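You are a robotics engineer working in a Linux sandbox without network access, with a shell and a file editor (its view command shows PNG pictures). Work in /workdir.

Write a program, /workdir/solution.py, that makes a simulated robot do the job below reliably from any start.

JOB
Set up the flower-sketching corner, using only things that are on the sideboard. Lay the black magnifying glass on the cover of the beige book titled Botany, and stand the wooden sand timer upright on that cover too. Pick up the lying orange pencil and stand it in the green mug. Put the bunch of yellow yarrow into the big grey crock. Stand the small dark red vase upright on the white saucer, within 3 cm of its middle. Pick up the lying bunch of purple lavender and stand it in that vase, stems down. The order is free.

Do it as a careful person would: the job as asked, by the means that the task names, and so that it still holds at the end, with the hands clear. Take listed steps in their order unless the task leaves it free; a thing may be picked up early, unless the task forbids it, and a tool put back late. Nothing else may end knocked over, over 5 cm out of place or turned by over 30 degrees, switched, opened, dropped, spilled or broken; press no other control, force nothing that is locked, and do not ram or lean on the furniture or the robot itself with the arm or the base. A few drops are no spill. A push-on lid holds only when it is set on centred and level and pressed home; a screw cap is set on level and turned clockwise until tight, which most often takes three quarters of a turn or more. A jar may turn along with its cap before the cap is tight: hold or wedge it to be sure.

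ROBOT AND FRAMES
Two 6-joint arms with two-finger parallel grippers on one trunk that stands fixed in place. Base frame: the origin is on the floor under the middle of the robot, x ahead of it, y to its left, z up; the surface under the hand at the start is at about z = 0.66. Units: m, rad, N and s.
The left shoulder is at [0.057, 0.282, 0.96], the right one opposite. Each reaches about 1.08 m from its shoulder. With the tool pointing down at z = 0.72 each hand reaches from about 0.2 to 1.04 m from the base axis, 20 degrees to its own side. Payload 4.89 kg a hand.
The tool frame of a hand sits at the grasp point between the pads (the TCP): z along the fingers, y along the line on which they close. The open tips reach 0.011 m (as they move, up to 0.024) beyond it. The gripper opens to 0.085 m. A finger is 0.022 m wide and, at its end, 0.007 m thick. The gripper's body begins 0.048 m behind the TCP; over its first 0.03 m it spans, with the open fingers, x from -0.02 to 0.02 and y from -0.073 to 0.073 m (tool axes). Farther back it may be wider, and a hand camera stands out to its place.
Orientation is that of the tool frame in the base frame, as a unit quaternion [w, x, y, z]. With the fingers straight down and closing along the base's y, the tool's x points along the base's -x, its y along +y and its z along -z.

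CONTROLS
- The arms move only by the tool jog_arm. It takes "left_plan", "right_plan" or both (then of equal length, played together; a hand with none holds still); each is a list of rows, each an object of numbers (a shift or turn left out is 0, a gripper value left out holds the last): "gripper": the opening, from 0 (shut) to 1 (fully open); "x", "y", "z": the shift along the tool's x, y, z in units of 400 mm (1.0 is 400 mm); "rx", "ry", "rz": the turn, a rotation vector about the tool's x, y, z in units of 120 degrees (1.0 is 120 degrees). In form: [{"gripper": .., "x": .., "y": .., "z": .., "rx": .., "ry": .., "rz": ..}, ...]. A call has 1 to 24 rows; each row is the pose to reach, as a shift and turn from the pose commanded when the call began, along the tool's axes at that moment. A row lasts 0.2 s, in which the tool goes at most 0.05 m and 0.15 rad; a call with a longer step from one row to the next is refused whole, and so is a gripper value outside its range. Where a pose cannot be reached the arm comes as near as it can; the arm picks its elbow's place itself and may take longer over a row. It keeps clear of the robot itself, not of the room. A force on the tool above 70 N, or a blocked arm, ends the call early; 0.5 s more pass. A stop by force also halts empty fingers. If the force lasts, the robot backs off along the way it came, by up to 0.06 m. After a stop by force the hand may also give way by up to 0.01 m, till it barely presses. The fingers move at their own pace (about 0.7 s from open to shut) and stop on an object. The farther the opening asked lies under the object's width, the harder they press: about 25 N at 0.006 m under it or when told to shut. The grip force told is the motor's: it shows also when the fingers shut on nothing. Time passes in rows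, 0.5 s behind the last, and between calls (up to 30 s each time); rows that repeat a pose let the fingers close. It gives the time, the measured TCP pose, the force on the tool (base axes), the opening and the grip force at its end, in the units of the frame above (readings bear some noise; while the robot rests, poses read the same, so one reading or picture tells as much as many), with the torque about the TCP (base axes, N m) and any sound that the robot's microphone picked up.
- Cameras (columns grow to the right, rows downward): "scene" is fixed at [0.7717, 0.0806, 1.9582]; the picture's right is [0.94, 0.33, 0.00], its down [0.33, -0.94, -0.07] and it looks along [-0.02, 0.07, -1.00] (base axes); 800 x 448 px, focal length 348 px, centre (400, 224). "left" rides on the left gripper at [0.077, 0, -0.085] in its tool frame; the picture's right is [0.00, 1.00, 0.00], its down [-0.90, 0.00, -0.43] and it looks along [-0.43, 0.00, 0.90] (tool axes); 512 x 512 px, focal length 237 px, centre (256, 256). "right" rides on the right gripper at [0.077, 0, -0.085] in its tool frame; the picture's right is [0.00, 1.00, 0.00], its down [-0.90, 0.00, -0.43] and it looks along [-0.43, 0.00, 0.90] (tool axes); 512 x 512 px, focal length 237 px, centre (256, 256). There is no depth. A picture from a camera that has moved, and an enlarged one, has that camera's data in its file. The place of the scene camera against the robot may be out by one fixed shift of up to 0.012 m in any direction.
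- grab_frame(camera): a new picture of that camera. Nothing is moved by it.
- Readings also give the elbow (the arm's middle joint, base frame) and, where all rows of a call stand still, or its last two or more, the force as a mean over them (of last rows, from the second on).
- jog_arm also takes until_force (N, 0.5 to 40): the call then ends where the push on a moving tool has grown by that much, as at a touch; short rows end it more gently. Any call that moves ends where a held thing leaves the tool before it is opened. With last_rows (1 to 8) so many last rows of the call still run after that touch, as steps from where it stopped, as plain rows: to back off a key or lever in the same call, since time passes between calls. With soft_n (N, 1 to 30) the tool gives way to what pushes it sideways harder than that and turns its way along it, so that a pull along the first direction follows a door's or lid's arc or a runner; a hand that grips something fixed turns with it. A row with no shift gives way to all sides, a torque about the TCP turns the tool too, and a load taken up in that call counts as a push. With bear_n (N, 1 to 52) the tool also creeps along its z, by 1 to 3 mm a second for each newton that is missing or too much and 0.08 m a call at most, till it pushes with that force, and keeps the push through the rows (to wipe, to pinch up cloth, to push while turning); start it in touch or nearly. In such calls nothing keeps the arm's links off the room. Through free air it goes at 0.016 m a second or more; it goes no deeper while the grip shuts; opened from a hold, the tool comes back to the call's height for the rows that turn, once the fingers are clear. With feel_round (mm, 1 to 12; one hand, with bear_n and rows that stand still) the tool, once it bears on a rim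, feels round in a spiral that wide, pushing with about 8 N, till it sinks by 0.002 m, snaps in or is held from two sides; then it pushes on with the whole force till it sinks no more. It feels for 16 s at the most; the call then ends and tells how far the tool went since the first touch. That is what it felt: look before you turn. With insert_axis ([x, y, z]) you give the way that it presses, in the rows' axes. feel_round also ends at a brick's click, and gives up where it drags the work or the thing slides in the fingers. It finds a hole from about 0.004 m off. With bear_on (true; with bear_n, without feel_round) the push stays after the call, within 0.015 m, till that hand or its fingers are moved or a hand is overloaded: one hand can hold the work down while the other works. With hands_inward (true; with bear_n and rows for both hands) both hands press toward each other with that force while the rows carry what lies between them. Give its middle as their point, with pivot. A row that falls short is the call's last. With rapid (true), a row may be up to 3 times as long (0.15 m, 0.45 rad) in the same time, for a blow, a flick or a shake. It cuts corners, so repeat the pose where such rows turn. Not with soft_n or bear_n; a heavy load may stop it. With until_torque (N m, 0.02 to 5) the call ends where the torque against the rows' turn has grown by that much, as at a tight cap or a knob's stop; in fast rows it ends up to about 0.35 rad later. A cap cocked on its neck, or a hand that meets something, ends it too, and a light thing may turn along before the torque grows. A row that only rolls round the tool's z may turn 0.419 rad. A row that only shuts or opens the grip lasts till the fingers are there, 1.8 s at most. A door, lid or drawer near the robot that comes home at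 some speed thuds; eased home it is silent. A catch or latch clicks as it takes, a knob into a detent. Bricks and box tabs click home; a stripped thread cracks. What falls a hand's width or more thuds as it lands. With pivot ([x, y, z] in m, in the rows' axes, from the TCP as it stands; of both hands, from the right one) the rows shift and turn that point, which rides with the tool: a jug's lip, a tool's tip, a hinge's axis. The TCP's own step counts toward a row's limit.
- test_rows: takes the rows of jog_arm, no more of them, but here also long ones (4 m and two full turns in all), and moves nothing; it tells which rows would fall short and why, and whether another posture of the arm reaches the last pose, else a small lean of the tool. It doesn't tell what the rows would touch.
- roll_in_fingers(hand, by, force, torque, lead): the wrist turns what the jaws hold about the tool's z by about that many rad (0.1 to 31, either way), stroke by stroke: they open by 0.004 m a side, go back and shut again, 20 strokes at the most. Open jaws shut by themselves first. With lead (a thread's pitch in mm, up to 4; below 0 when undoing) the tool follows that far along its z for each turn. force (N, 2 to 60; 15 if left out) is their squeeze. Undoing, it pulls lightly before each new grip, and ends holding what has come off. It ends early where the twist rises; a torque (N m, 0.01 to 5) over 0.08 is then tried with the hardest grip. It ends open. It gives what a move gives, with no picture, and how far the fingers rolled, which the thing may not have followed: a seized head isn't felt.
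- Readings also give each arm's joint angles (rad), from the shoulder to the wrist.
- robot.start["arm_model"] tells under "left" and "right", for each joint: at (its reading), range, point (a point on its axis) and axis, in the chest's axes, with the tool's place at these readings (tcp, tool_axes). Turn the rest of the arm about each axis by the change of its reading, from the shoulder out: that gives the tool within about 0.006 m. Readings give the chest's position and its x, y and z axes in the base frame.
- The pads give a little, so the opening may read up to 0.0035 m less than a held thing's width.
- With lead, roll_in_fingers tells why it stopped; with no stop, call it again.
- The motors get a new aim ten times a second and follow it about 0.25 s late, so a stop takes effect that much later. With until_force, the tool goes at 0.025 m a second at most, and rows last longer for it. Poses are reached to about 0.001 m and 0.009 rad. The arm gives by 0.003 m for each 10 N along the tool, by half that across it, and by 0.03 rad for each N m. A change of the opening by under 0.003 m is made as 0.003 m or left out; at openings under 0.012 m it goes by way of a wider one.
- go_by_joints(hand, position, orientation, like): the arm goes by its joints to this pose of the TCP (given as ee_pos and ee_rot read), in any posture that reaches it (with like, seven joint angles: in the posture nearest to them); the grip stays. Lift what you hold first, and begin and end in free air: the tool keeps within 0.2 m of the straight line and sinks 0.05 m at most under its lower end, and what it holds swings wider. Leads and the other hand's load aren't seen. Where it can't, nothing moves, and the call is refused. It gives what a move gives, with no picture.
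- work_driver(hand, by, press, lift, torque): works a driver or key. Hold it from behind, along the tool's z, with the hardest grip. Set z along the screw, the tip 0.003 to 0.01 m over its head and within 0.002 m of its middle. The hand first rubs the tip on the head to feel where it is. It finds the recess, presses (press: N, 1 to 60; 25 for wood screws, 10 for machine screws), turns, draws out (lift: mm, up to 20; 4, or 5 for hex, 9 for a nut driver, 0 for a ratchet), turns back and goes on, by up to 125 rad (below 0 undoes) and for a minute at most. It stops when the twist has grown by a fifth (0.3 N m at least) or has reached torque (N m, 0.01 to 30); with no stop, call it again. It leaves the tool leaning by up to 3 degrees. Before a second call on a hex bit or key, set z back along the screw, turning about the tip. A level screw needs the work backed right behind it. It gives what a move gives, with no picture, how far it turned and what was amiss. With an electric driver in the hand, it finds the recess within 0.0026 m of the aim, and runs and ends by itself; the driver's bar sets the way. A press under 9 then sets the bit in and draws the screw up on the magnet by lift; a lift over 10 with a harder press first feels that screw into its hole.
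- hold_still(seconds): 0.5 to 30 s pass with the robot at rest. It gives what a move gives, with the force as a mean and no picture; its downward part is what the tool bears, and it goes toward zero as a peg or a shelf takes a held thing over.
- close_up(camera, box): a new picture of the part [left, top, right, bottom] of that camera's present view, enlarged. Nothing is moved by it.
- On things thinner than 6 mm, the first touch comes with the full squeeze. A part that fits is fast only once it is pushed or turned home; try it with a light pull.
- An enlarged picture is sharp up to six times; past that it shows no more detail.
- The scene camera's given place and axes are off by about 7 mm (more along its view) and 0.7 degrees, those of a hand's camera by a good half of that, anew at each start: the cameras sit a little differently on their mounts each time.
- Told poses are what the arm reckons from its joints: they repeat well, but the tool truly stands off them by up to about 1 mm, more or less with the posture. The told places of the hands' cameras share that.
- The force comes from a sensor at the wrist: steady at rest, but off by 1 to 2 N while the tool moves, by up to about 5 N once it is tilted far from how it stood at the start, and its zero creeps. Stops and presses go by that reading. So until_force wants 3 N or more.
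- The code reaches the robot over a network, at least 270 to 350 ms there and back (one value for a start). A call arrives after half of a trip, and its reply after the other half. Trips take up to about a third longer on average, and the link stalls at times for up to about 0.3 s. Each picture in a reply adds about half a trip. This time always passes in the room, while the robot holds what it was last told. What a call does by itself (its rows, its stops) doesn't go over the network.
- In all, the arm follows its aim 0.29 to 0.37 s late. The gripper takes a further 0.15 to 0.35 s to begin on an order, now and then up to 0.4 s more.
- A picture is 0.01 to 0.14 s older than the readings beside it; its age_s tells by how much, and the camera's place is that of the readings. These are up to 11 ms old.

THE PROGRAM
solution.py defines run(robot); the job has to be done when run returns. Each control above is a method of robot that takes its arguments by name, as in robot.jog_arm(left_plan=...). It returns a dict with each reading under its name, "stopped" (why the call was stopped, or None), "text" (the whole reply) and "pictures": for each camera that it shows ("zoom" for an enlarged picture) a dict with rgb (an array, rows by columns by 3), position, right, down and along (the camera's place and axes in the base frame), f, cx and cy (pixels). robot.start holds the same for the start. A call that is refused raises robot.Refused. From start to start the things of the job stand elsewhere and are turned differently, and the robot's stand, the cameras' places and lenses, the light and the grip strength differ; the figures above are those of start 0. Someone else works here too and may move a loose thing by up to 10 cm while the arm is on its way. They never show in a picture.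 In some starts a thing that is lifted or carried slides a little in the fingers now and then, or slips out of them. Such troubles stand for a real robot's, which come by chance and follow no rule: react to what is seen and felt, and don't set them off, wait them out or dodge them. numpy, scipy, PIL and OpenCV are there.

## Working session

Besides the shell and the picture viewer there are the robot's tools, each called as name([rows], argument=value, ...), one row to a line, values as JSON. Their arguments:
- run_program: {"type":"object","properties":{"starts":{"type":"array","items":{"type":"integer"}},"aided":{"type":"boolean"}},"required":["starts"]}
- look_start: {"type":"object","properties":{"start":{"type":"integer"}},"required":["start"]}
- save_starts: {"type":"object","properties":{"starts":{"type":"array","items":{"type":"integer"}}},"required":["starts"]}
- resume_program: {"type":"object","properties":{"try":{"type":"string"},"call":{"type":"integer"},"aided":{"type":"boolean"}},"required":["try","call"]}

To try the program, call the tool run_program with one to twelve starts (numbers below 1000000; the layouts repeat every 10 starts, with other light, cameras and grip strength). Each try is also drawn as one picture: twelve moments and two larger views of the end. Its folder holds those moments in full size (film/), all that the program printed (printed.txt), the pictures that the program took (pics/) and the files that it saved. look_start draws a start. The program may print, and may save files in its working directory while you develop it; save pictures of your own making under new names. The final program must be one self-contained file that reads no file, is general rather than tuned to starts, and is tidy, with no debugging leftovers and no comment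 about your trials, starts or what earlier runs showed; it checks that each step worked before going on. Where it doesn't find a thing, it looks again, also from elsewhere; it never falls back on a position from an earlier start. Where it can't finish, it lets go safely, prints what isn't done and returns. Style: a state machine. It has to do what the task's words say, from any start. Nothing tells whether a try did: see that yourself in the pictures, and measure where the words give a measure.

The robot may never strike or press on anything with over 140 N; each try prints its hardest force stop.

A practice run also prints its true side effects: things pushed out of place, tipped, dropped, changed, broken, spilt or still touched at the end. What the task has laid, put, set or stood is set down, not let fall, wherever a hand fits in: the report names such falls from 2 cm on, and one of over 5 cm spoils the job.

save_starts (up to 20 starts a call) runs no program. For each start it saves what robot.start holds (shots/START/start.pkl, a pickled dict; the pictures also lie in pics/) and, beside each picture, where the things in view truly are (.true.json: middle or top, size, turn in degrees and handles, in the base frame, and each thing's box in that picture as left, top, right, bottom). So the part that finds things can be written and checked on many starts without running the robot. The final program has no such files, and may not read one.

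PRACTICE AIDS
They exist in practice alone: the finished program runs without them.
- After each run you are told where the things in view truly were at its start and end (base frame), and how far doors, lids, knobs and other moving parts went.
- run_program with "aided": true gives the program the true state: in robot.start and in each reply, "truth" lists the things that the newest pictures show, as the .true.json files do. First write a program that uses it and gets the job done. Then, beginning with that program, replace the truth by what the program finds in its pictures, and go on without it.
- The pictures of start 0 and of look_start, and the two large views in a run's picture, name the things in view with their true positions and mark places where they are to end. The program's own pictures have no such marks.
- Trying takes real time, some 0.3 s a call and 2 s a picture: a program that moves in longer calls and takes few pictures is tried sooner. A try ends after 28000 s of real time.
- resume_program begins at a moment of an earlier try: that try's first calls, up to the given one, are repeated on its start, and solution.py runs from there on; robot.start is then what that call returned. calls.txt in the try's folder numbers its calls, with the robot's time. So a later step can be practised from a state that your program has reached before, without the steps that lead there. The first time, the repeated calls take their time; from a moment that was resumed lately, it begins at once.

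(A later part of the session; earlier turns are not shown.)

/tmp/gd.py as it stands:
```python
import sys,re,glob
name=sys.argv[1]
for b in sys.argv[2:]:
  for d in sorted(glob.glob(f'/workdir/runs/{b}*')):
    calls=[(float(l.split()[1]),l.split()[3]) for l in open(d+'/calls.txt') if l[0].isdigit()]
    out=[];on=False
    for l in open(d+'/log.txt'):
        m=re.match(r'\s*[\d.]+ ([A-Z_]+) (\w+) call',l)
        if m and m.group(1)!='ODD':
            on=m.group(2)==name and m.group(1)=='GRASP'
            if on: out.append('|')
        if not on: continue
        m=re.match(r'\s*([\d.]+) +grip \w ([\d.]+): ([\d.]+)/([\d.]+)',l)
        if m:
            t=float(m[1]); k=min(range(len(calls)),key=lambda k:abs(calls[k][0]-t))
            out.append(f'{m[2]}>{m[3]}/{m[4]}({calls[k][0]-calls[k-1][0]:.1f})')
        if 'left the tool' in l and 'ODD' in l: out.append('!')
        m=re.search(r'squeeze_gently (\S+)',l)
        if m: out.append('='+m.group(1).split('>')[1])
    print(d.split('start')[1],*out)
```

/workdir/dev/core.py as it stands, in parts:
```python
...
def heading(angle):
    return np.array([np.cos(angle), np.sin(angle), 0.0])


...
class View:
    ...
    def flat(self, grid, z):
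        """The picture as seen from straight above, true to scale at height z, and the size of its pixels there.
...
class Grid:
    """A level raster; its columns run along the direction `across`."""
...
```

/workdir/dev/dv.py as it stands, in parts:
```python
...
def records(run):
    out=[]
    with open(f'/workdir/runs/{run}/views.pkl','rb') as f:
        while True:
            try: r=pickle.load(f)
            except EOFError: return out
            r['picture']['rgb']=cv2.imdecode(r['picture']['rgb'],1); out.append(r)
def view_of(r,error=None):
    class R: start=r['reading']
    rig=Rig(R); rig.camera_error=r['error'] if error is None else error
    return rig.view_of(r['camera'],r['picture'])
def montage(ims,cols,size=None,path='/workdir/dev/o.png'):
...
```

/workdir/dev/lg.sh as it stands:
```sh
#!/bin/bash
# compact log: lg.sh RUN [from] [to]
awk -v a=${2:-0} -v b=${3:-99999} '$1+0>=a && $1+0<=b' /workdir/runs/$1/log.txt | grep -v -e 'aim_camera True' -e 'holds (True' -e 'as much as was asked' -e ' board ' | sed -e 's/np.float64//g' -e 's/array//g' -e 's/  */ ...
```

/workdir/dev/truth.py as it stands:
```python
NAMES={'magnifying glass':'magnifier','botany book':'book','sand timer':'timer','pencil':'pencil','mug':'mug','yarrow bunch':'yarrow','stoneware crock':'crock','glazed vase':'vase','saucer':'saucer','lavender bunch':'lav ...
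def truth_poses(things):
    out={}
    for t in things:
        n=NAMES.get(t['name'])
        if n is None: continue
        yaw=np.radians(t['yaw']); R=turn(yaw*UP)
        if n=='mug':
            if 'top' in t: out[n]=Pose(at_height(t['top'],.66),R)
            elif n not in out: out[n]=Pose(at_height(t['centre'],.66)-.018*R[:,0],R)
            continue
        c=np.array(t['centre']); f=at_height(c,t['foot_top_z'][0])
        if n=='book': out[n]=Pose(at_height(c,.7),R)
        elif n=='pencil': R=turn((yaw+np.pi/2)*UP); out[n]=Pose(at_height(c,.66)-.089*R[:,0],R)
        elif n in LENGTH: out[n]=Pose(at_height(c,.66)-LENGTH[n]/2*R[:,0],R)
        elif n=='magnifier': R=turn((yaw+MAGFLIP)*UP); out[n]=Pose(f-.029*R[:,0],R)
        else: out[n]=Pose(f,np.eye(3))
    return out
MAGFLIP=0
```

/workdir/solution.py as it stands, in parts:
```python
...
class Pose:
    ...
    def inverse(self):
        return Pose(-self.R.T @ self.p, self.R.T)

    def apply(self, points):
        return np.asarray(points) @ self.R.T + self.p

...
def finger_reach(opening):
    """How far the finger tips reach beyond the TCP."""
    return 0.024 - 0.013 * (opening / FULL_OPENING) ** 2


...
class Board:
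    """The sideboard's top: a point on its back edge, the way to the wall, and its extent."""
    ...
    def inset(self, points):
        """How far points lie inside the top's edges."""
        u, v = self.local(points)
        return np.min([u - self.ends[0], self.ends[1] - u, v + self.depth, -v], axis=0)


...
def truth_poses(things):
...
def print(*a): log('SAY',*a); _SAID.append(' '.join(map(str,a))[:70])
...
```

run_program(starts=[70,71,72,73,74,75,76,77,68,148,78,79], aided=true)

```text
start 70: the program ran to its end; ended at 280 s after 122 calls; force stops 0; side effects: none; picture: runs/082_start70/film.png
truly, at the start (base frame, m): magnifying glass middle [0.772, 0.004, 0.664], turned 54.0 degrees; botany book middle [0.773, -0.237, 0.696], turned -36.0 degrees; sand timer middle [0.727, 0.198, 0.7], turned 89.0 degrees; pencil middle [0.276, 0.162, 0.664], turned 45.0 degrees; mug top [0.371, 0.572, 0.667], turned -111.0 degrees; yarrow bunch middle [0.435, 0.211, 0.678], turned -49.0 degrees; stoneware crock middle [0.969, -0.066, 0.779], turned 126.0 degrees; glazed vase middle [0.616, 0.067, 0.715], turned 80.0 degrees; saucer middle [0.489, -0.094, 0.669], turned -133.0 degrees; lavender bunch middle [0.525, 0.402, 0.671], turned 161.0 degrees
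truly, at the end (base frame, m): magnifying glass middle [0.772, 0.004, 0.664], turned 54.0 degrees; botany book middle [0.773, -0.237, 0.696], turned -36.0 degrees; sand timer middle [0.277, 0.273, 0.7], turned 32.0 degrees; pencil middle [0.276, 0.162, 0.664], turned 45.0 degrees; mug top [0.371, 0.572, 0.667], turned -111.0 degrees; yarrow bunch middle [0.435, 0.211, 0.678], turned -49.0 degrees; stoneware crock middle [0.969, -0.066, 0.779], turned 126.0 degrees; glazed vase middle [0.629, -0.072, 0.715], turned -140.0 degrees; saucer middle [0.489, -0.094, 0.669], turned -133.0 degrees; lavender bunch middle [0.525, 0.402, 0.671], turned 161.0 degrees; red vase top [0.629, -0.072, 0.665], turned -140.0 degrees
truly, parts that move: middle sideboard door turns from 0 (shut) to 100 (open) degrees: 0 at the start, 0 to 0 on the way, 0 at the end; right sideboard door turns from 0 (shut) to 100 (open) degrees: 0 at the start, 0 to 0 on the way, 0 at the end
grasp: dropped on purpose | grasp: dropped on purpose | Not done: the sand timer stands on the book | Not done: the vase stands on the saucer

start 71: the program ran to its end; ended at 248 s after 105 calls; force stops 0; side effects: none; picture: runs/082_start71/film.png
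truly, at the start (base frame, m): magnifying glass middle [0.595, -0.245, 0.664], turned 53.0 degrees; botany book middle [0.773, -0.308, 0.696], turned -36.0 degrees; sand timer middle [0.749, 0.071, 0.7], turned 141.0 degrees; pencil middle [0.276, 0.091, 0.664], turned 45.0 degrees; mug top [0.484, 0.394, 0.667], turned -175.0 degrees; yarrow bunch middle [0.435, 0.14, 0.678], turned -49.0 degrees; stoneware crock middle [0.902, -0.113, 0.779], turned -45.0 degrees; glazed vase middle [0.791, 0.004, 0.715], turned -107.0 degrees; saucer middle [0.504, -0.127, 0.669], turned 92.0 degrees; lavender bunch middle [0.6, 0.255, 0.671], turned 138.0 degrees
truly, at the end (base frame, m): magnifying glass middle [0.595, -0.245, 0.664], turned 53.0 degrees; botany book middle [0.773, -0.308, 0.696], turned -36.0 degrees; sand timer middle [0.428, 0.283, 0.7], turned -179.0 degrees; pencil middle [0.276, 0.091, 0.664], turned 45.0 degrees; yarrow bunch middle [0.435, 0.14, 0.678], turned -49.0 degrees; stoneware crock middle [0.902, -0.113, 0.779], turned -45.0 degrees; glazed vase middle [0.791, 0.004, 0.715], turned -107.0 degrees; saucer middle [0.504, -0.127, 0.669], turned 92.0 degrees; lavender bunch middle [0.786, 0.002, 0.775], turned 13.0 degrees; red vase top [0.791, 0.004, 0.665], turned -107.0 degrees; tea plant book middle [0.773, -0.308, 0.687], turned -45.0 degrees; field notebook middle [0.773, -0.308, 0.677], turned -44.0 degrees; wild herb book middle [0.773, -0.308, 0.666], turned -53.0 degrees
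grasp: dropped on purpose | Not done: the sand timer stands on the book

start 72: the program ran to its end; ended at 158 s after 68 calls; force stops 0; side effects: sand timer tipped; red vase tipped; sand timer was dropped, not set down; red vase was dropped, not set down; sand timer was let fall 8 cm into its place; glazed vase was let fall 7 cm into its place; picture: runs/082_start72/film.png
truly, at the start (base frame, m): magnifying glass middle [0.609, -0.114, 0.664], turned 29.0 degrees; botany book middle [0.809, -0.272, 0.696], turned -36.0 degrees; sand timer middle [0.742, 0.152, 0.7], turned -59.0 degrees; pencil middle [0.312, 0.127, 0.664], turned 45.0 degrees; mug top [0.604, 0.356, 0.667], turned 152.0 degrees; yarrow bunch middle [0.471, 0.176, 0.678], turned -49.0 degrees; stoneware crock middle [0.989, -0.078, 0.779], turned 47.0 degrees; glazed vase middle [0.7, 0.021, 0.715], turned 92.0 degrees; saucer middle [0.545, -0.01, 0.669], turned -45.0 degrees; lavender bunch middle [0.582, 0.224, 0.671], turned -45.0 degrees; red vase top [0.7, 0.021, 0.665], turned 92.0 degrees
truly, at the end (base frame, m): magnifying glass middle [0.609, -0.114, 0.664], turned 29.0 degrees; botany book middle [0.809, -0.272, 0.696], turned -36.0 degrees; sand timer middle [0.776, 0.186, 0.677], turned -24.0 degrees; pencil middle [0.312, 0.127, 0.664], turned 45.0 degrees; mug top [0.604, 0.356, 0.667], turned 152.0 degrees; yarrow bunch middle [0.471, 0.176, 0.678], turned -49.0 degrees; stoneware crock middle [0.989, -0.078, 0.779], turned 47.0 degrees; glazed vase middle [0.803, -0.027, 0.691], turned 59.0 degrees; saucer middle [0.545, -0.01, 0.669], turned -45.0 degrees; lavender bunch middle [0.582, 0.224, 0.671], turned -45.0 degrees; red vase top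 [0.759, -0.006, 0.703], turned 59.0 degrees
grasp: dropped on purpose | grasp: dropped on purpose | Not done: the sand timer stands on the book | Not done: the vase stands on the saucer

start 73: the program ran to its end; ended at 2813 s after 1052 calls; force stops 0; side effects: none; picture: runs/082_start73/film.png
truly, at the start (base frame, m): magnifying glass middle [0.676, -0.168, 0.664], turned -132.0 degrees; botany book middle [0.809, -0.343, 0.696], turned -36.0 degrees; sand timer middle [0.652, -0.032, 0.7], turned -114.0 degrees; pencil middle [0.312, 0.056, 0.664], turned 45.0 degrees; mug top [0.452, 0.363, 0.667], turned 151.0 degrees; yarrow bunch middle [0.471, 0.105, 0.678], turned -49.0 degrees; stoneware crock middle [0.938, -0.148, 0.779], turned -45.0 degrees; glazed vase middle [0.779, 0.105, 0.715], turned 58.0 degrees; saucer middle [0.503, -0.156, 0.669], turned -63.0 degrees; lavender bunch middle [0.624, 0.198, 0.671], turned 127.0 degrees; red vase top [0.779, 0.105, 0.665], turned 58.0 degrees
truly, at the end (base frame, m): magnifying glass middle [0.676, -0.168, 0.664], turned -132.0 degrees; botany book middle [0.809, -0.343, 0.696], turned -36.0 degrees; sand timer middle [0.599, -0.001, 0.7], turned 19.0 degrees; pencil middle [0.312, 0.056, 0.664], turned 45.0 degrees; yarrow bunch middle [0.471, 0.105, 0.678], turned -49.0 degrees; stoneware crock middle [0.938, -0.148, 0.779], turned -45.0 degrees; glazed vase middle [0.779, 0.105, 0.715], turned 58.0 degrees; saucer middle [0.503, -0.156, 0.669], turned -63.0 degrees; lavender bunch middle [0.776, 0.1, 0.775], turned 44.0 degrees; red vase top [0.779, 0.105, 0.665], turned 58.0 degrees; mug middle [0.436, 0.372, 0.707], turned 151.0 degrees; tea plant book middle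 [0.809, -0.343, 0.687], turned -45.0 degrees; field notebook middle [0.809, -0.343, 0.677], turned -44.0 degrees; wild herb book middle [0.809, -0.343, 0.666], turned -53.0 degrees; mint bunch middle [0.3, 0.305, 0.67], turned 127.0 degrees
grasp: dropped on purpose | Not done: the sand timer stands on the book

start 74: the program ran to its end; ended at 219 s after 98 calls; force stops 0; side effects: sand timer tipped; sand timer was dropped, not set down; sand timer was let fall 9 cm into its place; picture: runs/082_start74/film.png
truly, at the start (base frame, m): magnifying glass middle [0.525, -0.178, 0.664], turned 170.0 degrees; botany book middle [0.738, -0.272, 0.696], turned -36.0 degrees; sand timer middle [0.791, 0.07, 0.7], turned 2.0 degrees; pencil middle [0.241, 0.127, 0.664], turned 45.0 degrees; mug top [0.476, 0.414, 0.667], turned -138.0 degrees; yarrow bunch middle [0.4, 0.176, 0.678], turned -49.0 degrees; stoneware crock middle [0.867, -0.077, 0.779], turned -45.0 degrees; glazed vase middle [0.636, 0.108, 0.715], turned 106.0 degrees; saucer middle [0.541, 0.005, 0.669], turned -64.0 degrees; lavender bunch middle [0.518, 0.228, 0.671], turned -52.0 degrees
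truly, at the end (base frame, m): magnifying glass middle [0.525, -0.178, 0.664], turned 170.0 degrees; botany book middle [0.738, -0.272, 0.696], turned -36.0 degrees; sand timer middle [0.85, 0.058, 0.677], turned -114.0 degrees; pencil middle [0.241, 0.127, 0.664], turned 45.0 degrees; mug top [0.476, 0.414, 0.667], turned -138.0 degrees; yarrow bunch middle [0.4, 0.176, 0.678], turned -49.0 degrees; stoneware crock middle [0.867, -0.077, 0.779], turned -45.0 degrees; glazed vase middle [0.282, 0.204, 0.715], turned 42.0 degrees; saucer middle [0.54, 0.001, 0.669], turned -61.0 degrees; lavender bunch middle [0.513, 0.242, 0.671], turned -50.0 degrees; red vase top [0.282, 0.204, 0.665], turned 42.0 degrees
truly, parts that move: middle sideboard door turns from 0 (shut) to 100 (open) degrees: 0 at the start, 0 to 0 on the way, 0 at the end
grasp: dropped on purpose | grasp: dropped on purpose | Not done: the sand timer stands on the book | Not done: the vase stands on the saucer

start 75: the program ran to its end; ended at 188 s after 79 calls; force stops 0; side effects: sand timer tipped; sand timer was dropped, not set down; sand timer was let fall 7 cm into its place; picture: runs/082_start75/film.png
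truly, at the start (base frame, m): magnifying glass middle [0.42, -0.177, 0.664], turned -146.0 degrees; botany book middle [0.479, -0.415, 0.696], turned -81.0 degrees; sand timer middle [0.699, -0.134, 0.7], turned -176.0 degrees; pencil middle [0.41, 0.219, 0.664], turned 0.0 degrees; mug top [0.768, 0.438, 0.667], turned 170.0 degrees; yarrow bunch middle [0.557, 0.141, 0.678], turned -94.0 degrees; stoneware crock middle [0.708, -0.368, 0.779], turned -90.0 degrees; glazed vase middle [0.597, -0.21, 0.715], turned 13.0 degrees; saucer middle [0.575, -0.063, 0.669], turned 164.0 degrees; lavender bunch middle [0.764, 0.052, 0.671], turned 115.0 degrees; red vase top [0.597, -0.21, 0.665], turned 13.0 degrees
truly, at the end (base frame, m): magnifying glass middle [0.42, -0.177, 0.664], turned -146.0 degrees; botany book middle [0.479, -0.415, 0.696], turned -81.0 degrees; sand timer middle [0.595, -0.162, 0.677], turned 77.0 degrees; pencil middle [0.41, 0.219, 0.664], turned 0.0 degrees; mug top [0.768, 0.438, 0.667], turned 170.0 degrees; yarrow bunch middle [0.557, 0.141, 0.678], turned -94.0 degrees; stoneware crock middle [0.708, -0.368, 0.779], turned -90.0 degrees; glazed vase middle [0.597, -0.21, 0.715], turned 12.0 degrees; saucer middle [0.575, -0.063, 0.669], turned 164.0 degrees; lavender bunch middle [0.597, -0.204, 0.772], turned -33.0 degrees; red vase top [0.597, -0.21, 0.665], turned 12.0 degrees; tea plant book middle [0.479, -0.415, 0.687], turned -90.0 degrees; field notebook middle [0.479, -0.415, 0.677], turned -89.0 degrees; wild herb book middle [0.479, -0.415, 0.666], turned -98.0 degrees
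grasp: dropped on purpose | Not done: the sand timer stands on the book

start 76: the program ran to its end; ended at 221 s after 92 calls; force stops 0; side effects: red vase tipped; red vase was dropped, not set down; glazed vase was let fall 9 cm into its place; picture: runs/082_start76/film.png
truly, at the start (base frame, m): magnifying glass middle [0.467, -0.169, 0.664], turned 126.0 degrees; botany book middle [0.738, -0.272, 0.696], turned -36.0 degrees; sand timer middle [0.68, 0.204, 0.7], turned 46.0 degrees; pencil middle [0.241, 0.127, 0.664], turned 45.0 degrees; mug top [0.36, 0.435, 0.667], turned 14.0 degrees; yarrow bunch middle [0.4, 0.176, 0.678], turned -49.0 degrees; stoneware crock middle [0.867, -0.077, 0.779], turned -45.0 degrees; glazed vase middle [0.733, 0.033, 0.715], turned -32.0 degrees; saucer middle [0.525, -0.052, 0.669], turned -142.0 degrees; lavender bunch middle [0.535, 0.198, 0.671], turned 139.0 degrees
truly, at the end (base frame, m): magnifying glass middle [0.467, -0.169, 0.664], turned 126.0 degrees; botany book middle [0.738, -0.272, 0.696], turned -36.0 degrees; sand timer middle [0.644, 0.068, 0.7], turned 135.0 degrees; pencil middle [0.241, 0.127, 0.664], turned 45.0 degrees; mug top [0.36, 0.435, 0.667], turned 14.0 degrees; yarrow bunch middle [0.4, 0.176, 0.678], turned -49.0 degrees; stoneware crock middle [0.93, -0.118, 0.779], turned -46.0 degrees; glazed vase middle [0.804, -0.06, 0.691], turned 65.0 degrees; saucer middle [0.525, -0.052, 0.669], turned -142.0 degrees; lavender bunch middle [0.535, 0.198, 0.671], turned 139.0 degrees; red vase top [0.776, -0.02, 0.703], turned 65.0 degrees
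grasp: dropped on purpose | grasp: dropped on purpose | Not done: the sand timer stands on the book | Not done: the vase stands on the saucer

start 77: the program ran to its end; ended at 243 s after 108 calls; force stops 0; side effects: none; picture: runs/082_start77/film.png
truly, at the start (base frame, m): magnifying glass middle [0.691, -0.131, 0.664], turned 42.0 degrees; botany book middle [0.809, -0.343, 0.696], turned -36.0 degrees; sand timer middle [0.569, -0.001, 0.7], turned 66.0 degrees; pencil middle [0.312, 0.056, 0.664], turned 45.0 degrees; mug top [0.429, 0.415, 0.667], turned -77.0 degrees; yarrow bunch middle [0.471, 0.105, 0.678], turned -49.0 degrees; stoneware crock middle [0.938, -0.148, 0.779], turned -45.0 degrees; glazed vase middle [0.747, 0.082, 0.715], turned -53.0 degrees; saucer middle [0.45, -0.11, 0.669], turned -65.0 degrees; lavender bunch middle [0.609, 0.2, 0.671], turned 125.0 degrees; red vase top [0.747, 0.082, 0.665], turned -53.0 degrees
truly, at the end (base frame, m): magnifying glass middle [0.691, -0.131, 0.664], turned 42.0 degrees; botany book middle [0.809, -0.343, 0.696], turned -36.0 degrees; sand timer middle [0.759, -0.052, 0.7], turned -3.0 degrees; pencil middle [0.312, 0.056, 0.664], turned 45.0 degrees; mug top [0.429, 0.415, 0.667], turned -77.0 degrees; yarrow bunch middle [0.471, 0.105, 0.678], turned -49.0 degrees; stoneware crock middle [0.938, -0.148, 0.779], turned -45.0 degrees; glazed vase middle [0.746, 0.082, 0.715], turned -54.0 degrees; saucer middle [0.45, -0.11, 0.669], turned -65.0 degrees; lavender bunch middle [0.744, 0.076, 0.778], turned 33.0 degrees; red vase top [0.746, 0.082, 0.665], turned -54.0 degrees; mug middle [0.433, 0.398, 0.707], turned -77.0 degrees; tea plant book middle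 [0.809, -0.343, 0.687], turned -45.0 degrees; field notebook middle [0.809, -0.343, 0.677], turned -44.0 degrees; wild herb book middle [0.809, -0.343, 0.666], turned -53.0 degrees; mint bunch middle [0.3, 0.305, 0.67], turned 127.0 degrees
grasp: dropped on purpose | Not done: the sand timer stands on the book

start 68: the program ran to its end; ended at 243 s after 99 calls; force stops 0; side effects: cut lavender broken; picture: runs/082_start68/film.png
truly, at the start (base frame, m): magnifying glass middle [0.691, -0.126, 0.664], turned 154.0 degrees; botany book middle [0.809, -0.272, 0.696], turned -36.0 degrees; sand timer middle [0.879, 0.053, 0.7], turned 141.0 degrees; pencil middle [0.312, 0.127, 0.664], turned 45.0 degrees; yarrow bunch middle [0.471, 0.176, 0.678], turned -49.0 degrees; stoneware crock middle [0.938, -0.077, 0.779], turned -45.0 degrees; glazed vase middle [0.788, 0.003, 0.715], turned 177.0 degrees; saucer middle [0.561, -0.022, 0.669], turned 129.0 degrees; lavender bunch middle [0.702, 0.225, 0.671], turned -25.0 degrees
truly, at the end (base frame, m): magnifying glass middle [0.691, -0.126, 0.664], turned 154.0 degrees; botany book middle [0.809, -0.272, 0.696], turned -36.0 degrees; sand timer middle [0.879, 0.053, 0.7], turned 141.0 degrees; pencil middle [0.46, 0.486, 0.742], turned 1.0 degrees; mug top [0.443, 0.47, 0.667], turned 152.0 degrees; yarrow bunch middle [0.471, 0.176, 0.678], turned -49.0 degrees; stoneware crock middle [0.938, -0.077, 0.779], turned -45.0 degrees; glazed vase middle [0.788, 0.003, 0.715], turned 178.0 degrees; saucer middle [0.561, -0.022, 0.669], turned 129.0 degrees; lavender bunch middle [0.781, 0.0, 0.774], turned 139.0 degrees; red vase top [0.788, 0.003, 0.665], turned 178.0 degrees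; mug middle [0.427, 0.479, 0.707], turned 152.0 degrees; mint bunch middle [0.3, 0.376, 0.67], turned 127.0 degrees
truly, parts that move: middle sideboard door turns from 0 (shut) to 100 (open) degrees: 0 at the start, 0 to 0 on the way, 0 at the end

start 148: the program ran to its end; ended at 232 s after 99 calls; force stops 0; side effects: none; picture: runs/082_start148/film.png
truly, at the start (base frame, m): magnifying glass middle [0.691, -0.126, 0.664], turned 154.0 degrees; botany book middle [0.809, -0.272, 0.696], turned -36.0 degrees; sand timer middle [0.879, 0.053, 0.7], turned 141.0 degrees; pencil middle [0.312, 0.127, 0.664], turned 45.0 degrees; mug top [0.443, 0.47, 0.667], turned 152.0 degrees; yarrow bunch middle [0.471, 0.176, 0.678], turned -49.0 degrees; stoneware crock middle [0.938, -0.077, 0.779], turned -45.0 degrees; glazed vase middle [0.788, 0.003, 0.715], turned 177.0 degrees; saucer middle [0.561, -0.022, 0.669], turned 129.0 degrees; lavender bunch middle [0.702, 0.225, 0.671], turned -25.0 degrees
truly, at the end (base frame, m): magnifying glass middle [0.691, -0.126, 0.664], turned 154.0 degrees; botany book middle [0.809, -0.272, 0.696], turned -36.0 degrees; sand timer middle [0.879, 0.053, 0.7], turned 141.0 degrees; pencil middle [0.452, 0.489, 0.742], turned 41.0 degrees; mug top [0.443, 0.47, 0.667], turned 152.0 degrees; yarrow bunch middle [0.471, 0.176, 0.678], turned -49.0 degrees; stoneware crock middle [0.938, -0.077, 0.779], turned -45.0 degrees; glazed vase middle [0.788, 0.003, 0.715], turned 179.0 degrees; saucer middle [0.561, -0.022, 0.669], turned 129.0 degrees; lavender bunch middle [0.781, 0.001, 0.771], turned 97.0 degrees; red vase top [0.788, 0.003, 0.665], turned 179.0 degrees; mug middle [0.427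, 0.479, 0.707], turned 152.0 degrees; mint bunch middle [0.3, 0.376, 0.67], turned 127.0 degrees

start 78: the program ran to its end; ended at 236 s after 97 calls; force stops 0; side effects: none; picture: runs/082_start78/film.png
truly, at the start (base frame, m): magnifying glass middle [0.691, -0.126, 0.664], turned 154.0 degrees; botany book middle [0.809, -0.272, 0.696], turned -36.0 degrees; sand timer middle [0.879, 0.053, 0.7], turned 141.0 degrees; pencil middle [0.312, 0.127, 0.664], turned 45.0 degrees; mug top [0.443, 0.47, 0.667], turned 152.0 degrees; yarrow bunch middle [0.471, 0.176, 0.678], turned -49.0 degrees; stoneware crock middle [0.938, -0.077, 0.779], turned -45.0 degrees; glazed vase middle [0.788, 0.003, 0.715], turned 177.0 degrees; saucer middle [0.561, -0.022, 0.669], turned 129.0 degrees; lavender bunch middle [0.702, 0.225, 0.671], turned -25.0 degrees
truly, at the end (base frame, m): magnifying glass middle [0.691, -0.126, 0.664], turned 154.0 degrees; botany book middle [0.809, -0.272, 0.696], turned -36.0 degrees; sand timer middle [0.879, 0.053, 0.7], turned 141.0 degrees; pencil middle [0.457, 0.487, 0.742], turned -20.0 degrees; mug top [0.443, 0.47, 0.667], turned 152.0 degrees; yarrow bunch middle [0.471, 0.176, 0.678], turned -49.0 degrees; stoneware crock middle [0.938, -0.077, 0.779], turned -45.0 degrees; glazed vase middle [0.788, 0.003, 0.715], turned 178.0 degrees; saucer middle [0.561, -0.022, 0.669], turned 129.0 degrees; lavender bunch middle [0.782, 0.001, 0.772], turned 63.0 degrees; red vase top [0.788, 0.003, 0.665], turned 178.0 degrees; mug middle [0.427, 0.479, 0.707], turned 152.0 degrees; mint bunch middle [0.3, 0.376, 0.67], turned 127.0 degrees; geranium bunch middle [0.01, 0.52, 0.679], turned -45.0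 degrees

start 79: the program ran to its end; ended at 249 s after 102 calls; force stops 0; side effects: none; picture: runs/082_start79/film.png
truly, at the start (base frame, m): magnifying glass middle [0.431, -0.107, 0.664], turned 144.0 degrees; botany book middle [0.773, -0.308, 0.696], turned -36.0 degrees; sand timer middle [0.704, 0.071, 0.7], turned 149.0 degrees; pencil middle [0.276, 0.091, 0.664], turned 45.0 degrees; mug top [0.39, 0.442, 0.667], turned 39.0 degrees; yarrow bunch middle [0.435, 0.14, 0.678], turned -49.0 degrees; stoneware crock middle [0.902, -0.113, 0.779], turned -45.0 degrees; glazed vase middle [0.775, -0.01, 0.715], turned -84.0 degrees; saucer middle [0.552, -0.066, 0.669], turned -48.0 degrees; lavender bunch middle [0.616, 0.25, 0.671], turned -76.0 degrees
truly, at the end (base frame, m): magnifying glass middle [0.431, -0.107, 0.664], turned 144.0 degrees; botany book middle [0.773, -0.308, 0.696], turned -36.0 degrees; sand timer middle [0.704, 0.071, 0.7], turned 149.0 degrees; pencil middle [0.397, 0.462, 0.742], turned -68.0 degrees; mug top [0.39, 0.442, 0.667], turned 39.0 degrees; yarrow bunch middle [0.435, 0.14, 0.678], turned -49.0 degrees; stoneware crock middle [0.902, -0.113, 0.779], turned -45.0 degrees; glazed vase middle [0.775, -0.01, 0.715], turned -85.0 degrees; saucer middle [0.552, -0.066, 0.669], turned -48.0 degrees; lavender bunch middle [0.77, -0.014, 0.778], turned 39.0 degrees; mug middle [0.404, 0.453, 0.707], turned 39.0 degrees; mint bunch middle [0.264, 0.341, 0.67], turned 127.0 degrees
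truly, parts that move: middle sideboard door turns from 0 (shut) to 100 (open) degrees: 0 at the start, 0 to 0 on the way, 0 at the end
```

resume_program(try="080_start149", call=133, aided=true)

```text
start 149: the program ran to its end; ended at 278 s after 3 calls; force stops 0; side effects: none; picture: runs/083_start149/film.png
truly, at the start (base frame, m): magnifying glass middle [0.431, -0.107, 0.664], turned 144.0 degrees; botany book middle [0.774, -0.308, 0.696], turned -36.0 degrees; sand timer middle [0.704, 0.071, 0.7], turned 149.0 degrees; pencil middle [0.276, 0.091, 0.664], turned 45.0 degrees; yarrow bunch middle [0.435, 0.141, 0.678], turned -49.0 degrees; stoneware crock middle [0.902, -0.112, 0.779], turned -45.0 degrees; glazed vase middle [0.775, -0.01, 0.715], turned -84.0 degrees; saucer middle [0.552, -0.066, 0.669], turned -48.0 degrees; lavender bunch middle [0.616, 0.25, 0.671], turned -76.0 degrees
truly, at the end (base frame, m): magnifying glass middle [0.753, -0.337, 0.704], turned 135.0 degrees; botany book middle [0.774, -0.308, 0.696], turned -36.0 degrees; sand timer middle [0.795, -0.28, 0.74], turned 111.0 degrees; pencil middle [0.276, 0.091, 0.664], turned 45.0 degrees; yarrow bunch middle [0.895, -0.11, 0.746], turned -166.0 degrees; stoneware crock middle [0.902, -0.112, 0.779], turned -45.0 degrees; glazed vase middle [0.553, -0.064, 0.72], turned -85.0 degrees; saucer middle [0.552, -0.066, 0.669], turned -48.0 degrees; lavender bunch middle [0.618, 0.251, 0.671], turned -76.0 degrees; red vase top [0.553, -0.064, 0.67], turned -85.0 degrees; mug middle [0.403, 0.453, 0.707], turned 39.0 degrees; mint bunch middle [0.264, 0.341, 0.67], turned 127.0 degrees
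truly, parts that move: middle sideboard door turns from 0 (shut) to 100 (open) degrees: 0 at the start, 0 to 0 on the way, 0 at the end; right sideboard door turns from 0 (shut) to 100 (open) degrees: 0 at the start, 0 to 0 on the way, 0 at the end
```

```bash
cd /workdir; cat runs/083_start149/log.txt | cut -c1-120; python3 /tmp/gd.py lavender 082 | cut -c1-200; awk '/GRASP lavender/{f=1} /plan pencil/{f=0} f' runs/082_start68/log.txt | grep -v -e 'aim_camera True' -e ' see ' | sed -e 's/np.float64//g' -e 's/array//g' -e 's/  */ /g' | cut -c1-140; W=130 dev/lg.sh 082_start73 60 260 | grep -v "see tim\|truth" | head -50
```

```text
 274.3     grip r 43.7: 46.4/11.7
 275.7 rest 0.046 10.7 [-1.4 -0.6  2.4]
 275.7     squeeze_gently 43.7>46.0/10.7
 277.5     grip r 62.0: 61.9/0.0
148 | 43.1>40.5/18.4(3.1) 49.5>49.6/0.2(1.4) 40.2>41.7/3.7(1.6) 48.3>47.9/0.0(1.7) 39.0>41.7/5.6(1.6) 47.3>47.6/0.0(1.6) 38.0>41.1/7.7(1.7) =41.1/7.6
68 | 43.3>44.4/2.1(2.2) 50.6>50.8/0.2(1.6) 41.3>43.0/8.6(2.2) 48.4>48.3/0.0(1.6) 39.1>40.9/3.5(1.6) 46.8>47.3/0.0(1.8) 37.5>39.9/6.9(1.6) =39.9/6.8
70
71 | 43.4>46.4/12.0(2.8) =46.4/12.4
72
73 | 43.0>46.9/9.5(1.9) =46.9/9.3
74
75 | 43.2>46.8/9.4(2.7) =46.4/9.7
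76
77 | 43.2>46.9/8.7(1.9) =46.9/8.8
78 | 43.4>44.4/2.5(2.2) 50.8>50.8/0.0(1.6) 41.5>43.2/6.6(1.6) =43.2/6.6
79 | 43.6>46.2/9.9(2.1) =46.2/9.5
 90.0 GRASP lavender call 27
 95.5 ODD 31 jog_arm ['stopped in row 9 (right hand): the force on the tool changed by as much as was asked']
 99.3 feel_for_top 0.0005
 101.9 grip r 43.3: 44.4/2.1
 104.9 grip r 50.6: 50.8/0.2
 107.1 grip r 41.3: 43.0/8.6
 110.0 grip r 48.4: 48.3/0.0
 111.6 grip r 39.1: 40.9/3.5
 114.7 grip r 46.8: 47.3/0.0
 116.3 grip r 37.5: 39.9/6.9
 117.7 squeeze_gently 37.5>39.9/6.8
 121.3 holds (True, 0.0399, 7.2)
 121.3 end grasp ([0.702, 0.228, 0.741], -24.0, 2) cpu 0.6
 121.3 CARRY lavender call 46
 130.7 holds (True, 0.0399, 6.8)
 130.7 end carry ([0.786, 0.003, 0.902], 55.0, 88) cpu 0.1
 130.7 ALIGN lavender call 49
 145.3 holds (True, 0.0399, 6.8)
 145.3 hang 2 shift in tool [5.6 0.4 5.7] turn 2.2 eyes [(-170, (0.44)), (145, (0.31))]
 148.9 hang 1 shift in tool [-0.1 0. 0.6] turn 1.0 eyes [(145, (0.3))]
 151.7 end align ([0.775, 0.003, 0.908], 107.0, 89) cpu 2.4
 151.7 SET_DOWN lavender call 60
 160.1 ODD 63 jog_arm ['stopped in row 8 (right hand): the force on the tool changed by as much as was asked']
 162.5 holds (True, 0.0399, 5.9)
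 162.5 lower ((0.0028), ([ 1.6, -1.3, -0.1]), 0.0399, 5.9)
 165.0 grip r 57.9: 58.1/0.1
 167.8 end set_down ([0.781, 0.0, 0.774], 139.0, 92) cpu 0.1
 167.8 CHECK lavender call 66
 167.8 area purple right #23 16.9
 167.8 end check ([0.781, 0.0, 0.774], 139.0, 92) cpu 0.0
 167.8 CHOOSE lavender call 67
 81.7 end approach ([0.652, -0.032, 0.7], -114.0, 0) cpu 0.1
 81.7 GRASP timer call 26
 90.2 grip r 0.0: 33.7/31.0
 93.8 end grasp ([0.651, -0.031, 0.77], -113.0, 0) cpu 0.1
 97.7 grip r 60.0: 59.8/0.0
 99.5 SAY grasp: dropped on purpose
 99.5 RECOVER timer call 36
 99.5 holds (False, 0.0598, 0.1)
 100.7 grip r 60.0: 59.8/0.1
 104.4 end recover ([0.722, -0.022, 0.677], -82.0, 90) cpu 0.0
 104.4 SEARCH timer call 38
 109.6 see tipped timer #19x4 0.36/1.00 [ 0.681 -0.026 0.66 ] 7 find_anywhere
 109.6 end search ([0.722, -0.022, 0.677], -82.0, 90) cpu 1.3
 109.6 CHOOSE timer call 43
 109.6 plan tipped timer right flip 1.0 cost 5.8 lean 5 side 1.0 down [ 0.6067 -0.0142 0.7377] cpu 0.4
 109.6 APPROACH tipped timer call 43
 124.7 see tipped timer #20x1 0.31/1.00 [ 0.756 -0.018 0.66 ] -173 find_near
 124.7 CHOOSE tipped timer call 48
 124.7 plan tipped timer left flip 1.0 cost 1.7 lean 35 side 1.0 down [0.3528 0.1259 0.7435] cpu 0.5
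 124.7 APPROACH tipped timer call 48
 145.6 see tipped timer #21x1 0.18/1.00 [ 0.686 -0.026 0.66 ] 7 find_near
 145.6 see tipped timer #23x1 0.36/1.00 [ 0.681 -0.026 0.66 ] 7 find_near
 145.6 CHOOSE tipped timer call 57
 145.6 plan tipped timer right flip 1.0 cost 5.8 lean 5 side 1.0 down [ 0.6067 -0.0142 0.7377] cpu 0.3
 145.6 APPROACH tipped timer call 57
 167.8 see tipped timer #24x1 0.30/1.00 [ 0.756 -0.018 0.66 ] -173 find_near
 167.8 CHOOSE tipped timer call 64
 167.8 plan tipped timer left flip 1.0 cost 1.7 lean 35 side 1.0 down [0.3528 0.1259 0.7435] cpu 0.5
 167.8 APPROACH tipped timer call 64
 188.6 see tipped timer #25x1 0.17/1.00 [ 0.686 -0.026 0.66 ] 8 find_near
 188.6 see tipped timer #27x1 0.36/1.00 [ 0.681 -0.026 0.66 ] 7 find_near
 188.6 CHOOSE tipped timer call 73
 188.6 plan tipped timer right flip 1.0 cost 5.8 lean 5 side 1.0 down [ 0.6067 -0.0142 0.7377] cpu 0.3
 188.6 APPROACH tipped timer call 73
 210.9 see tipped timer #28x1 0.31/1.00 [ 0.756 -0.018 0.66 ] -173 find_near
 210.9 CHOOSE tipped timer call 80
 210.9 plan tipped timer left flip 1.0 cost 1.7 lean 35 side 1.0 down [0.3528 0.1259 0.7435] cpu 0.5
 210.9 APPROACH tipped timer call 80
 231.8 see tipped timer #29x1 0.17/1.00 [ 0.688 -0.026 0.66 ] 7 find_near
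 231.8 see tipped timer #31x1 0.36/1.00 [ 0.681 -0.026 0.66 ] 7 find_near
 231.8 CHOOSE tipped timer call 89
 231.8 plan tipped timer right flip 1.0 cost 5.8 lean 5 side 1.0 down [ 0.6067 -0.0142 0.7377] cpu 0.4
 231.8 APPROACH tipped timer call 89
 254.2 see tipped timer #32x1 0.31/1.00 [ 0.756 -0.018 0.66 ] -173 find_near
 254.2 CHOOSE tipped timer call 96
 254.2 plan tipped timer left flip 1.0 cost 1.7 lean 35 side 1.0 down [0.3528 0.1259 0.7435] cpu 0.5
 254.2 APPROACH tipped timer call 96
```

```bash
cd /workdir; cat > /tmp/w9.py <<'E'
exec(open('/workdir/dev/dv.py').read())
ims=[]
for run in '052_start28 056_start58 075_start68 079_start128 079_start138 081_start148 082_start148 082_start68 082_start78 082_start79 079_start129 075_start50 075_start62'.split():
    R=records(run); ks=[k for k,r in enumerate(R) if r['state']=='grasp' and r['name'] in('lavender','heads')]
    if len(ks)<2: continue
    r=R[ks[1]]; rd=r['reading']; arm=r['arm']; T=Pose(np.array(rd[arm+'_ee_pos']),Rotation.from_quat(np.roll(rd[arm+'_ee_rot'],-1)).as_matrix())
    b,_=pickle.load(open(f'/workdir/runs/{run}/scene.pkl','rb')); B=Board(**b)
    t=[v for k,v in r['truth'].items() if 'lavender' in k]; L=truth_poses(t)['lavender'] if t else Pose(*r['things']['lavender'])
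    tips=T.apply([(0,y*0.033,finger_reach(.062)) for y in(-1,1)])
    print(run,'side lean',round(np.degrees(np.arcsin(T.R[2,1])),1),'lean',round(np.degrees(np.arcsin(abs(T.R[2,0])))),'tips in lav',(L.inverse().apply(tips)*1000).round(1).tolist(),'inset',(B.inset(tips)*1000).round(), 'bz',round(B.z,4))
print(t)
E
python3 /tmp/w9.py; grep -n "lavender\|stems" /tmp/src_081/60_grasp.py | head -5; ls -d runs/05[0-6]*28* runs/056_start58; grep -n '"stems"' runs/056_start58/solution.py | cut -c1-220; python3 /tmp/gd.py stems 056 052 2>/dev/null | grep '>' | cut -c1-230
```

```text
052_start28 side lean 4.9 lean 10 tips in lav [[127.3, -31.9, 8.0], [126.8, 33.9, 13.6]] inset [89. 27.] bz 0.66
056_start58 side lean -3.0 lean 0 tips in lav [[167.7, 33.3, 6.9], [168.3, -32.6, 3.4]] inset [13. 75.] bz 0.66
075_start68 side lean 3.2 lean 10 tips in lav [[164.1, -32.6, 4.2], [163.5, 33.3, 7.8]] inset [76. 15.] bz 0.66
079_start128 side lean -3.3 lean 0 tips in lav [[166.4, 32.9, 5.8], [166.2, -33.0, 2.1]] inset [14. 76.] bz 0.66
079_start138 side lean -3.2 lean 0 tips in lav [[167.2, 33.8, 8.3], [168.1, -32.1, 4.6]] inset [13. 75.] bz 0.66
081_start148 side lean 3.3 lean 10 tips in lav [[164.7, -31.5, 4.6], [163.9, 34.3, 8.4]] inset [75. 14.] bz 0.66
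082_start148 side lean 9.0 lean 10 tips in lav [[165.1, -32.2, 5.4], [164.9, 33.0, 15.7]] inset [76. 14.] bz 0.66
082_start68 side lean 9.1 lean 10 tips in lav [[164.9, -32.8, 4.8], [165.3, 32.4, 15.2]] inset [77. 15.] bz 0.66
082_start78 side lean 8.9 lean 10 tips in lav [[166.5, -32.5, 5.3], [165.9, 32.7, 15.5]] inset [76. 15.] bz 0.66
082_start79 side lean 0.1 lean 10 tips in lav [[164.1, -33.6, 7.5], [164.7, 32.4, 7.5]] inset [119.  63.] bz 0.66
079_start129 side lean -0.1 lean 20 tips in lav [[163.4, -32.8, 7.7], [163.0, 33.2, 7.6]] inset [118.  61.] bz 0.66
075_start50 side lean 0.0 lean 10 tips in lav [[162.7, -31.5, 5.2], [163.0, 34.5, 5.2]] inset [ 63. 123.] bz 0.66
075_start62 side lean 0.3 lean 10 tips in lav [[166.3, -31.4, 4.4], [165.8, 34.6, 4.8]] inset [182. 116.] bz 0.66
[{'name': 'lavender bunch', 'centre': [0.582, 0.224, 0.671], 'size': [0.207, 0.053, 0.027], 'yaw': -45.0, 'tilt': 2, 'foot_top_z': [0.655, 0.688]}]
26:        "pencil": Grip(0.026, 0.008, -0.0004), "lavender": Grip(0.062, 0.0467, -0.0004, 8.0, retreat=0.1),
31:               "lavender": (0.175, {10: 0.0, 20: 0.3, 0: 0.2, 30: 2.0, -10: 3.0}),
83:    if name == "lavender":
112:    rim = {"yarrow": CROCK_HEIGHT, "lavender": VASE_HEIGHT, "pencil": MUG_HEIGHT}.get(name, 0.02)
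runs/052_start28
runs/056_start58
1269:        "stems": Grip(0.034, 0.0128, 0.0008, 0.0034, 7.0), "heads": Grip(0.08, 0.037, None, 0.0015, 8.0)}
1274:               "stems": (0.069, {10: 0.0, 0: 0.2, 20: 0.4, -10: 1.0, -20: 2.0})}
1322:    if hold == "stems":
1365:    if hold == "stems":
1488:                if down and (hold != "stems" or self.takeover(name, arm, down.q_above, grasp)):
1849:            transfers = Planner(scene, self.parking).transfers(name, "stems" if name == "yarrow" else name, present)
1943:        return State.HAND_OVER if transfer.hold == "stems" else State.ALIGN
```

```bash
cd /workdir; for s in 70 71 72 73 74 75 76 77; do echo -n "$s: "; grep -h "stands timer" runs/082_start$s/log.txt | grep -o "'tilt': [0-9]*" | head -1 | tr '\n' ' '; grep -h "see tipped\|plan tipped\| lower " runs/082_start$s/log.txt | head -9 | sed -E -e 's/ +/ /g' -e 's/^ ?[0-9.]+ see tipped (.)[a-z]+ #[0-9]+x([0-9]+) ([0-9.\/]+) \[.*\] ([-0-9]+) .*/\1\2:\3@\4/' -e 's/^ ?[0-9.]+ plan tipped .* cost ([0-9.]+) lean ([0-9]+).*/P\1,\2/' -e 's/.*lower \(np.float64\(([-0-9.]+).*/L\1/' | tr '\n' ' '; echo; done
cat > /tmp/w10.py <<'E'
exec(open('/workdir/dev/dv.py').read())
ims=[];D=[]
for s in range(70,78):
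    f=open(f'/workdir/runs/082_start{s}/views.pkl','rb'); R=[]
    for _ in range(45):
        try: r=pickle.load(f)
        except EOFError: break
        r['picture']['rgb']=cv2.imdecode(r['picture']['rgb'],1); R.append(r)
    b,cl=pickle.load(open(f'/workdir/runs/082_start{s}/scene.pkl','rb'))
    D.append((s,R,b,cl))
    k=[k for k,r in enumerate(R) if r['state']=='search'][0]; t=R[k+3]['truth']['sand timer']
    c=np.array(t['centre']); g=Grid(c,(0.06,0.06),0.0006,heading(np.radians(t['yaw']+90)))
    best=min(R[k:k+4],key=lambda r:view_of(r).flat(g,0.68)[1].mean())
    ims.append(view_of(best).flat(g,0.68)[0])
    h=[r for r in R[k:] if r['camera']!='scene' and r['name']=='tipped timer']
    ims.append(view_of(h[0]).flat(g,0.68)[0] if h else ims[-1]*0)
pickle.dump(D,open('/tmp/tipped.pkl','wb'))
montage(ims,8,(170,170))
E
python3 /tmp/w10.py
```

```text
70: 'tilt': 0 t4:0.41/1.00@-164 P5.9,6 t1:0.33/1.00@-165 t1:0.25/1.00@-165 t1:0.21/0.97@-164 L-0.0033 v4:0.52/1.00@-165 P3.1,45 v1:0.32/1.00@-159 
71: 'tilt': 0 t4:0.39/1.00@127 P2.5,45 t1:0.35/1.00@127 t1:0.36/1.00@127 t1:0.39/1.00@127 L-0.0059 L0.0026 
72: t4:0.45/1.00@65 v4:0.60/1.00@-25 
73: 'tilt': 0 t4:0.36/1.00@7 P5.8,5 t1:0.31/1.00@-173 P1.7,35 t1:0.18/1.00@7 t1:0.36/1.00@7 P5.8,5 t1:0.30/1.00@-173 P1.7,35 
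74: t4:0.28/1.00@-23 v4:0.45/1.00@-150 P7.7,36 v1:0.26/1.00@-154 v1:0.54/0.55@-151 v1:0.32/1.00@-142 v1:0.42/0.94@-151 L-0.0027 
75: t4:0.38/1.00@-13 L0.0018 
76: 'tilt': 0 t4:0.36/1.00@-159 P3.5,45 t1:0.32/1.00@-159 t1:0.34/1.00@-159 t1:0.40/1.00@-158 L-0.0022 v4:0.56/1.00@-58 
77: 'tilt': 0 t4:0.40/1.00@-40 P1.6,45 t1:0.40/1.00@-39 t1:0.36/1.00@-40 t1:0.37/1.00@-40 L0.0053 L-0.0021 
```

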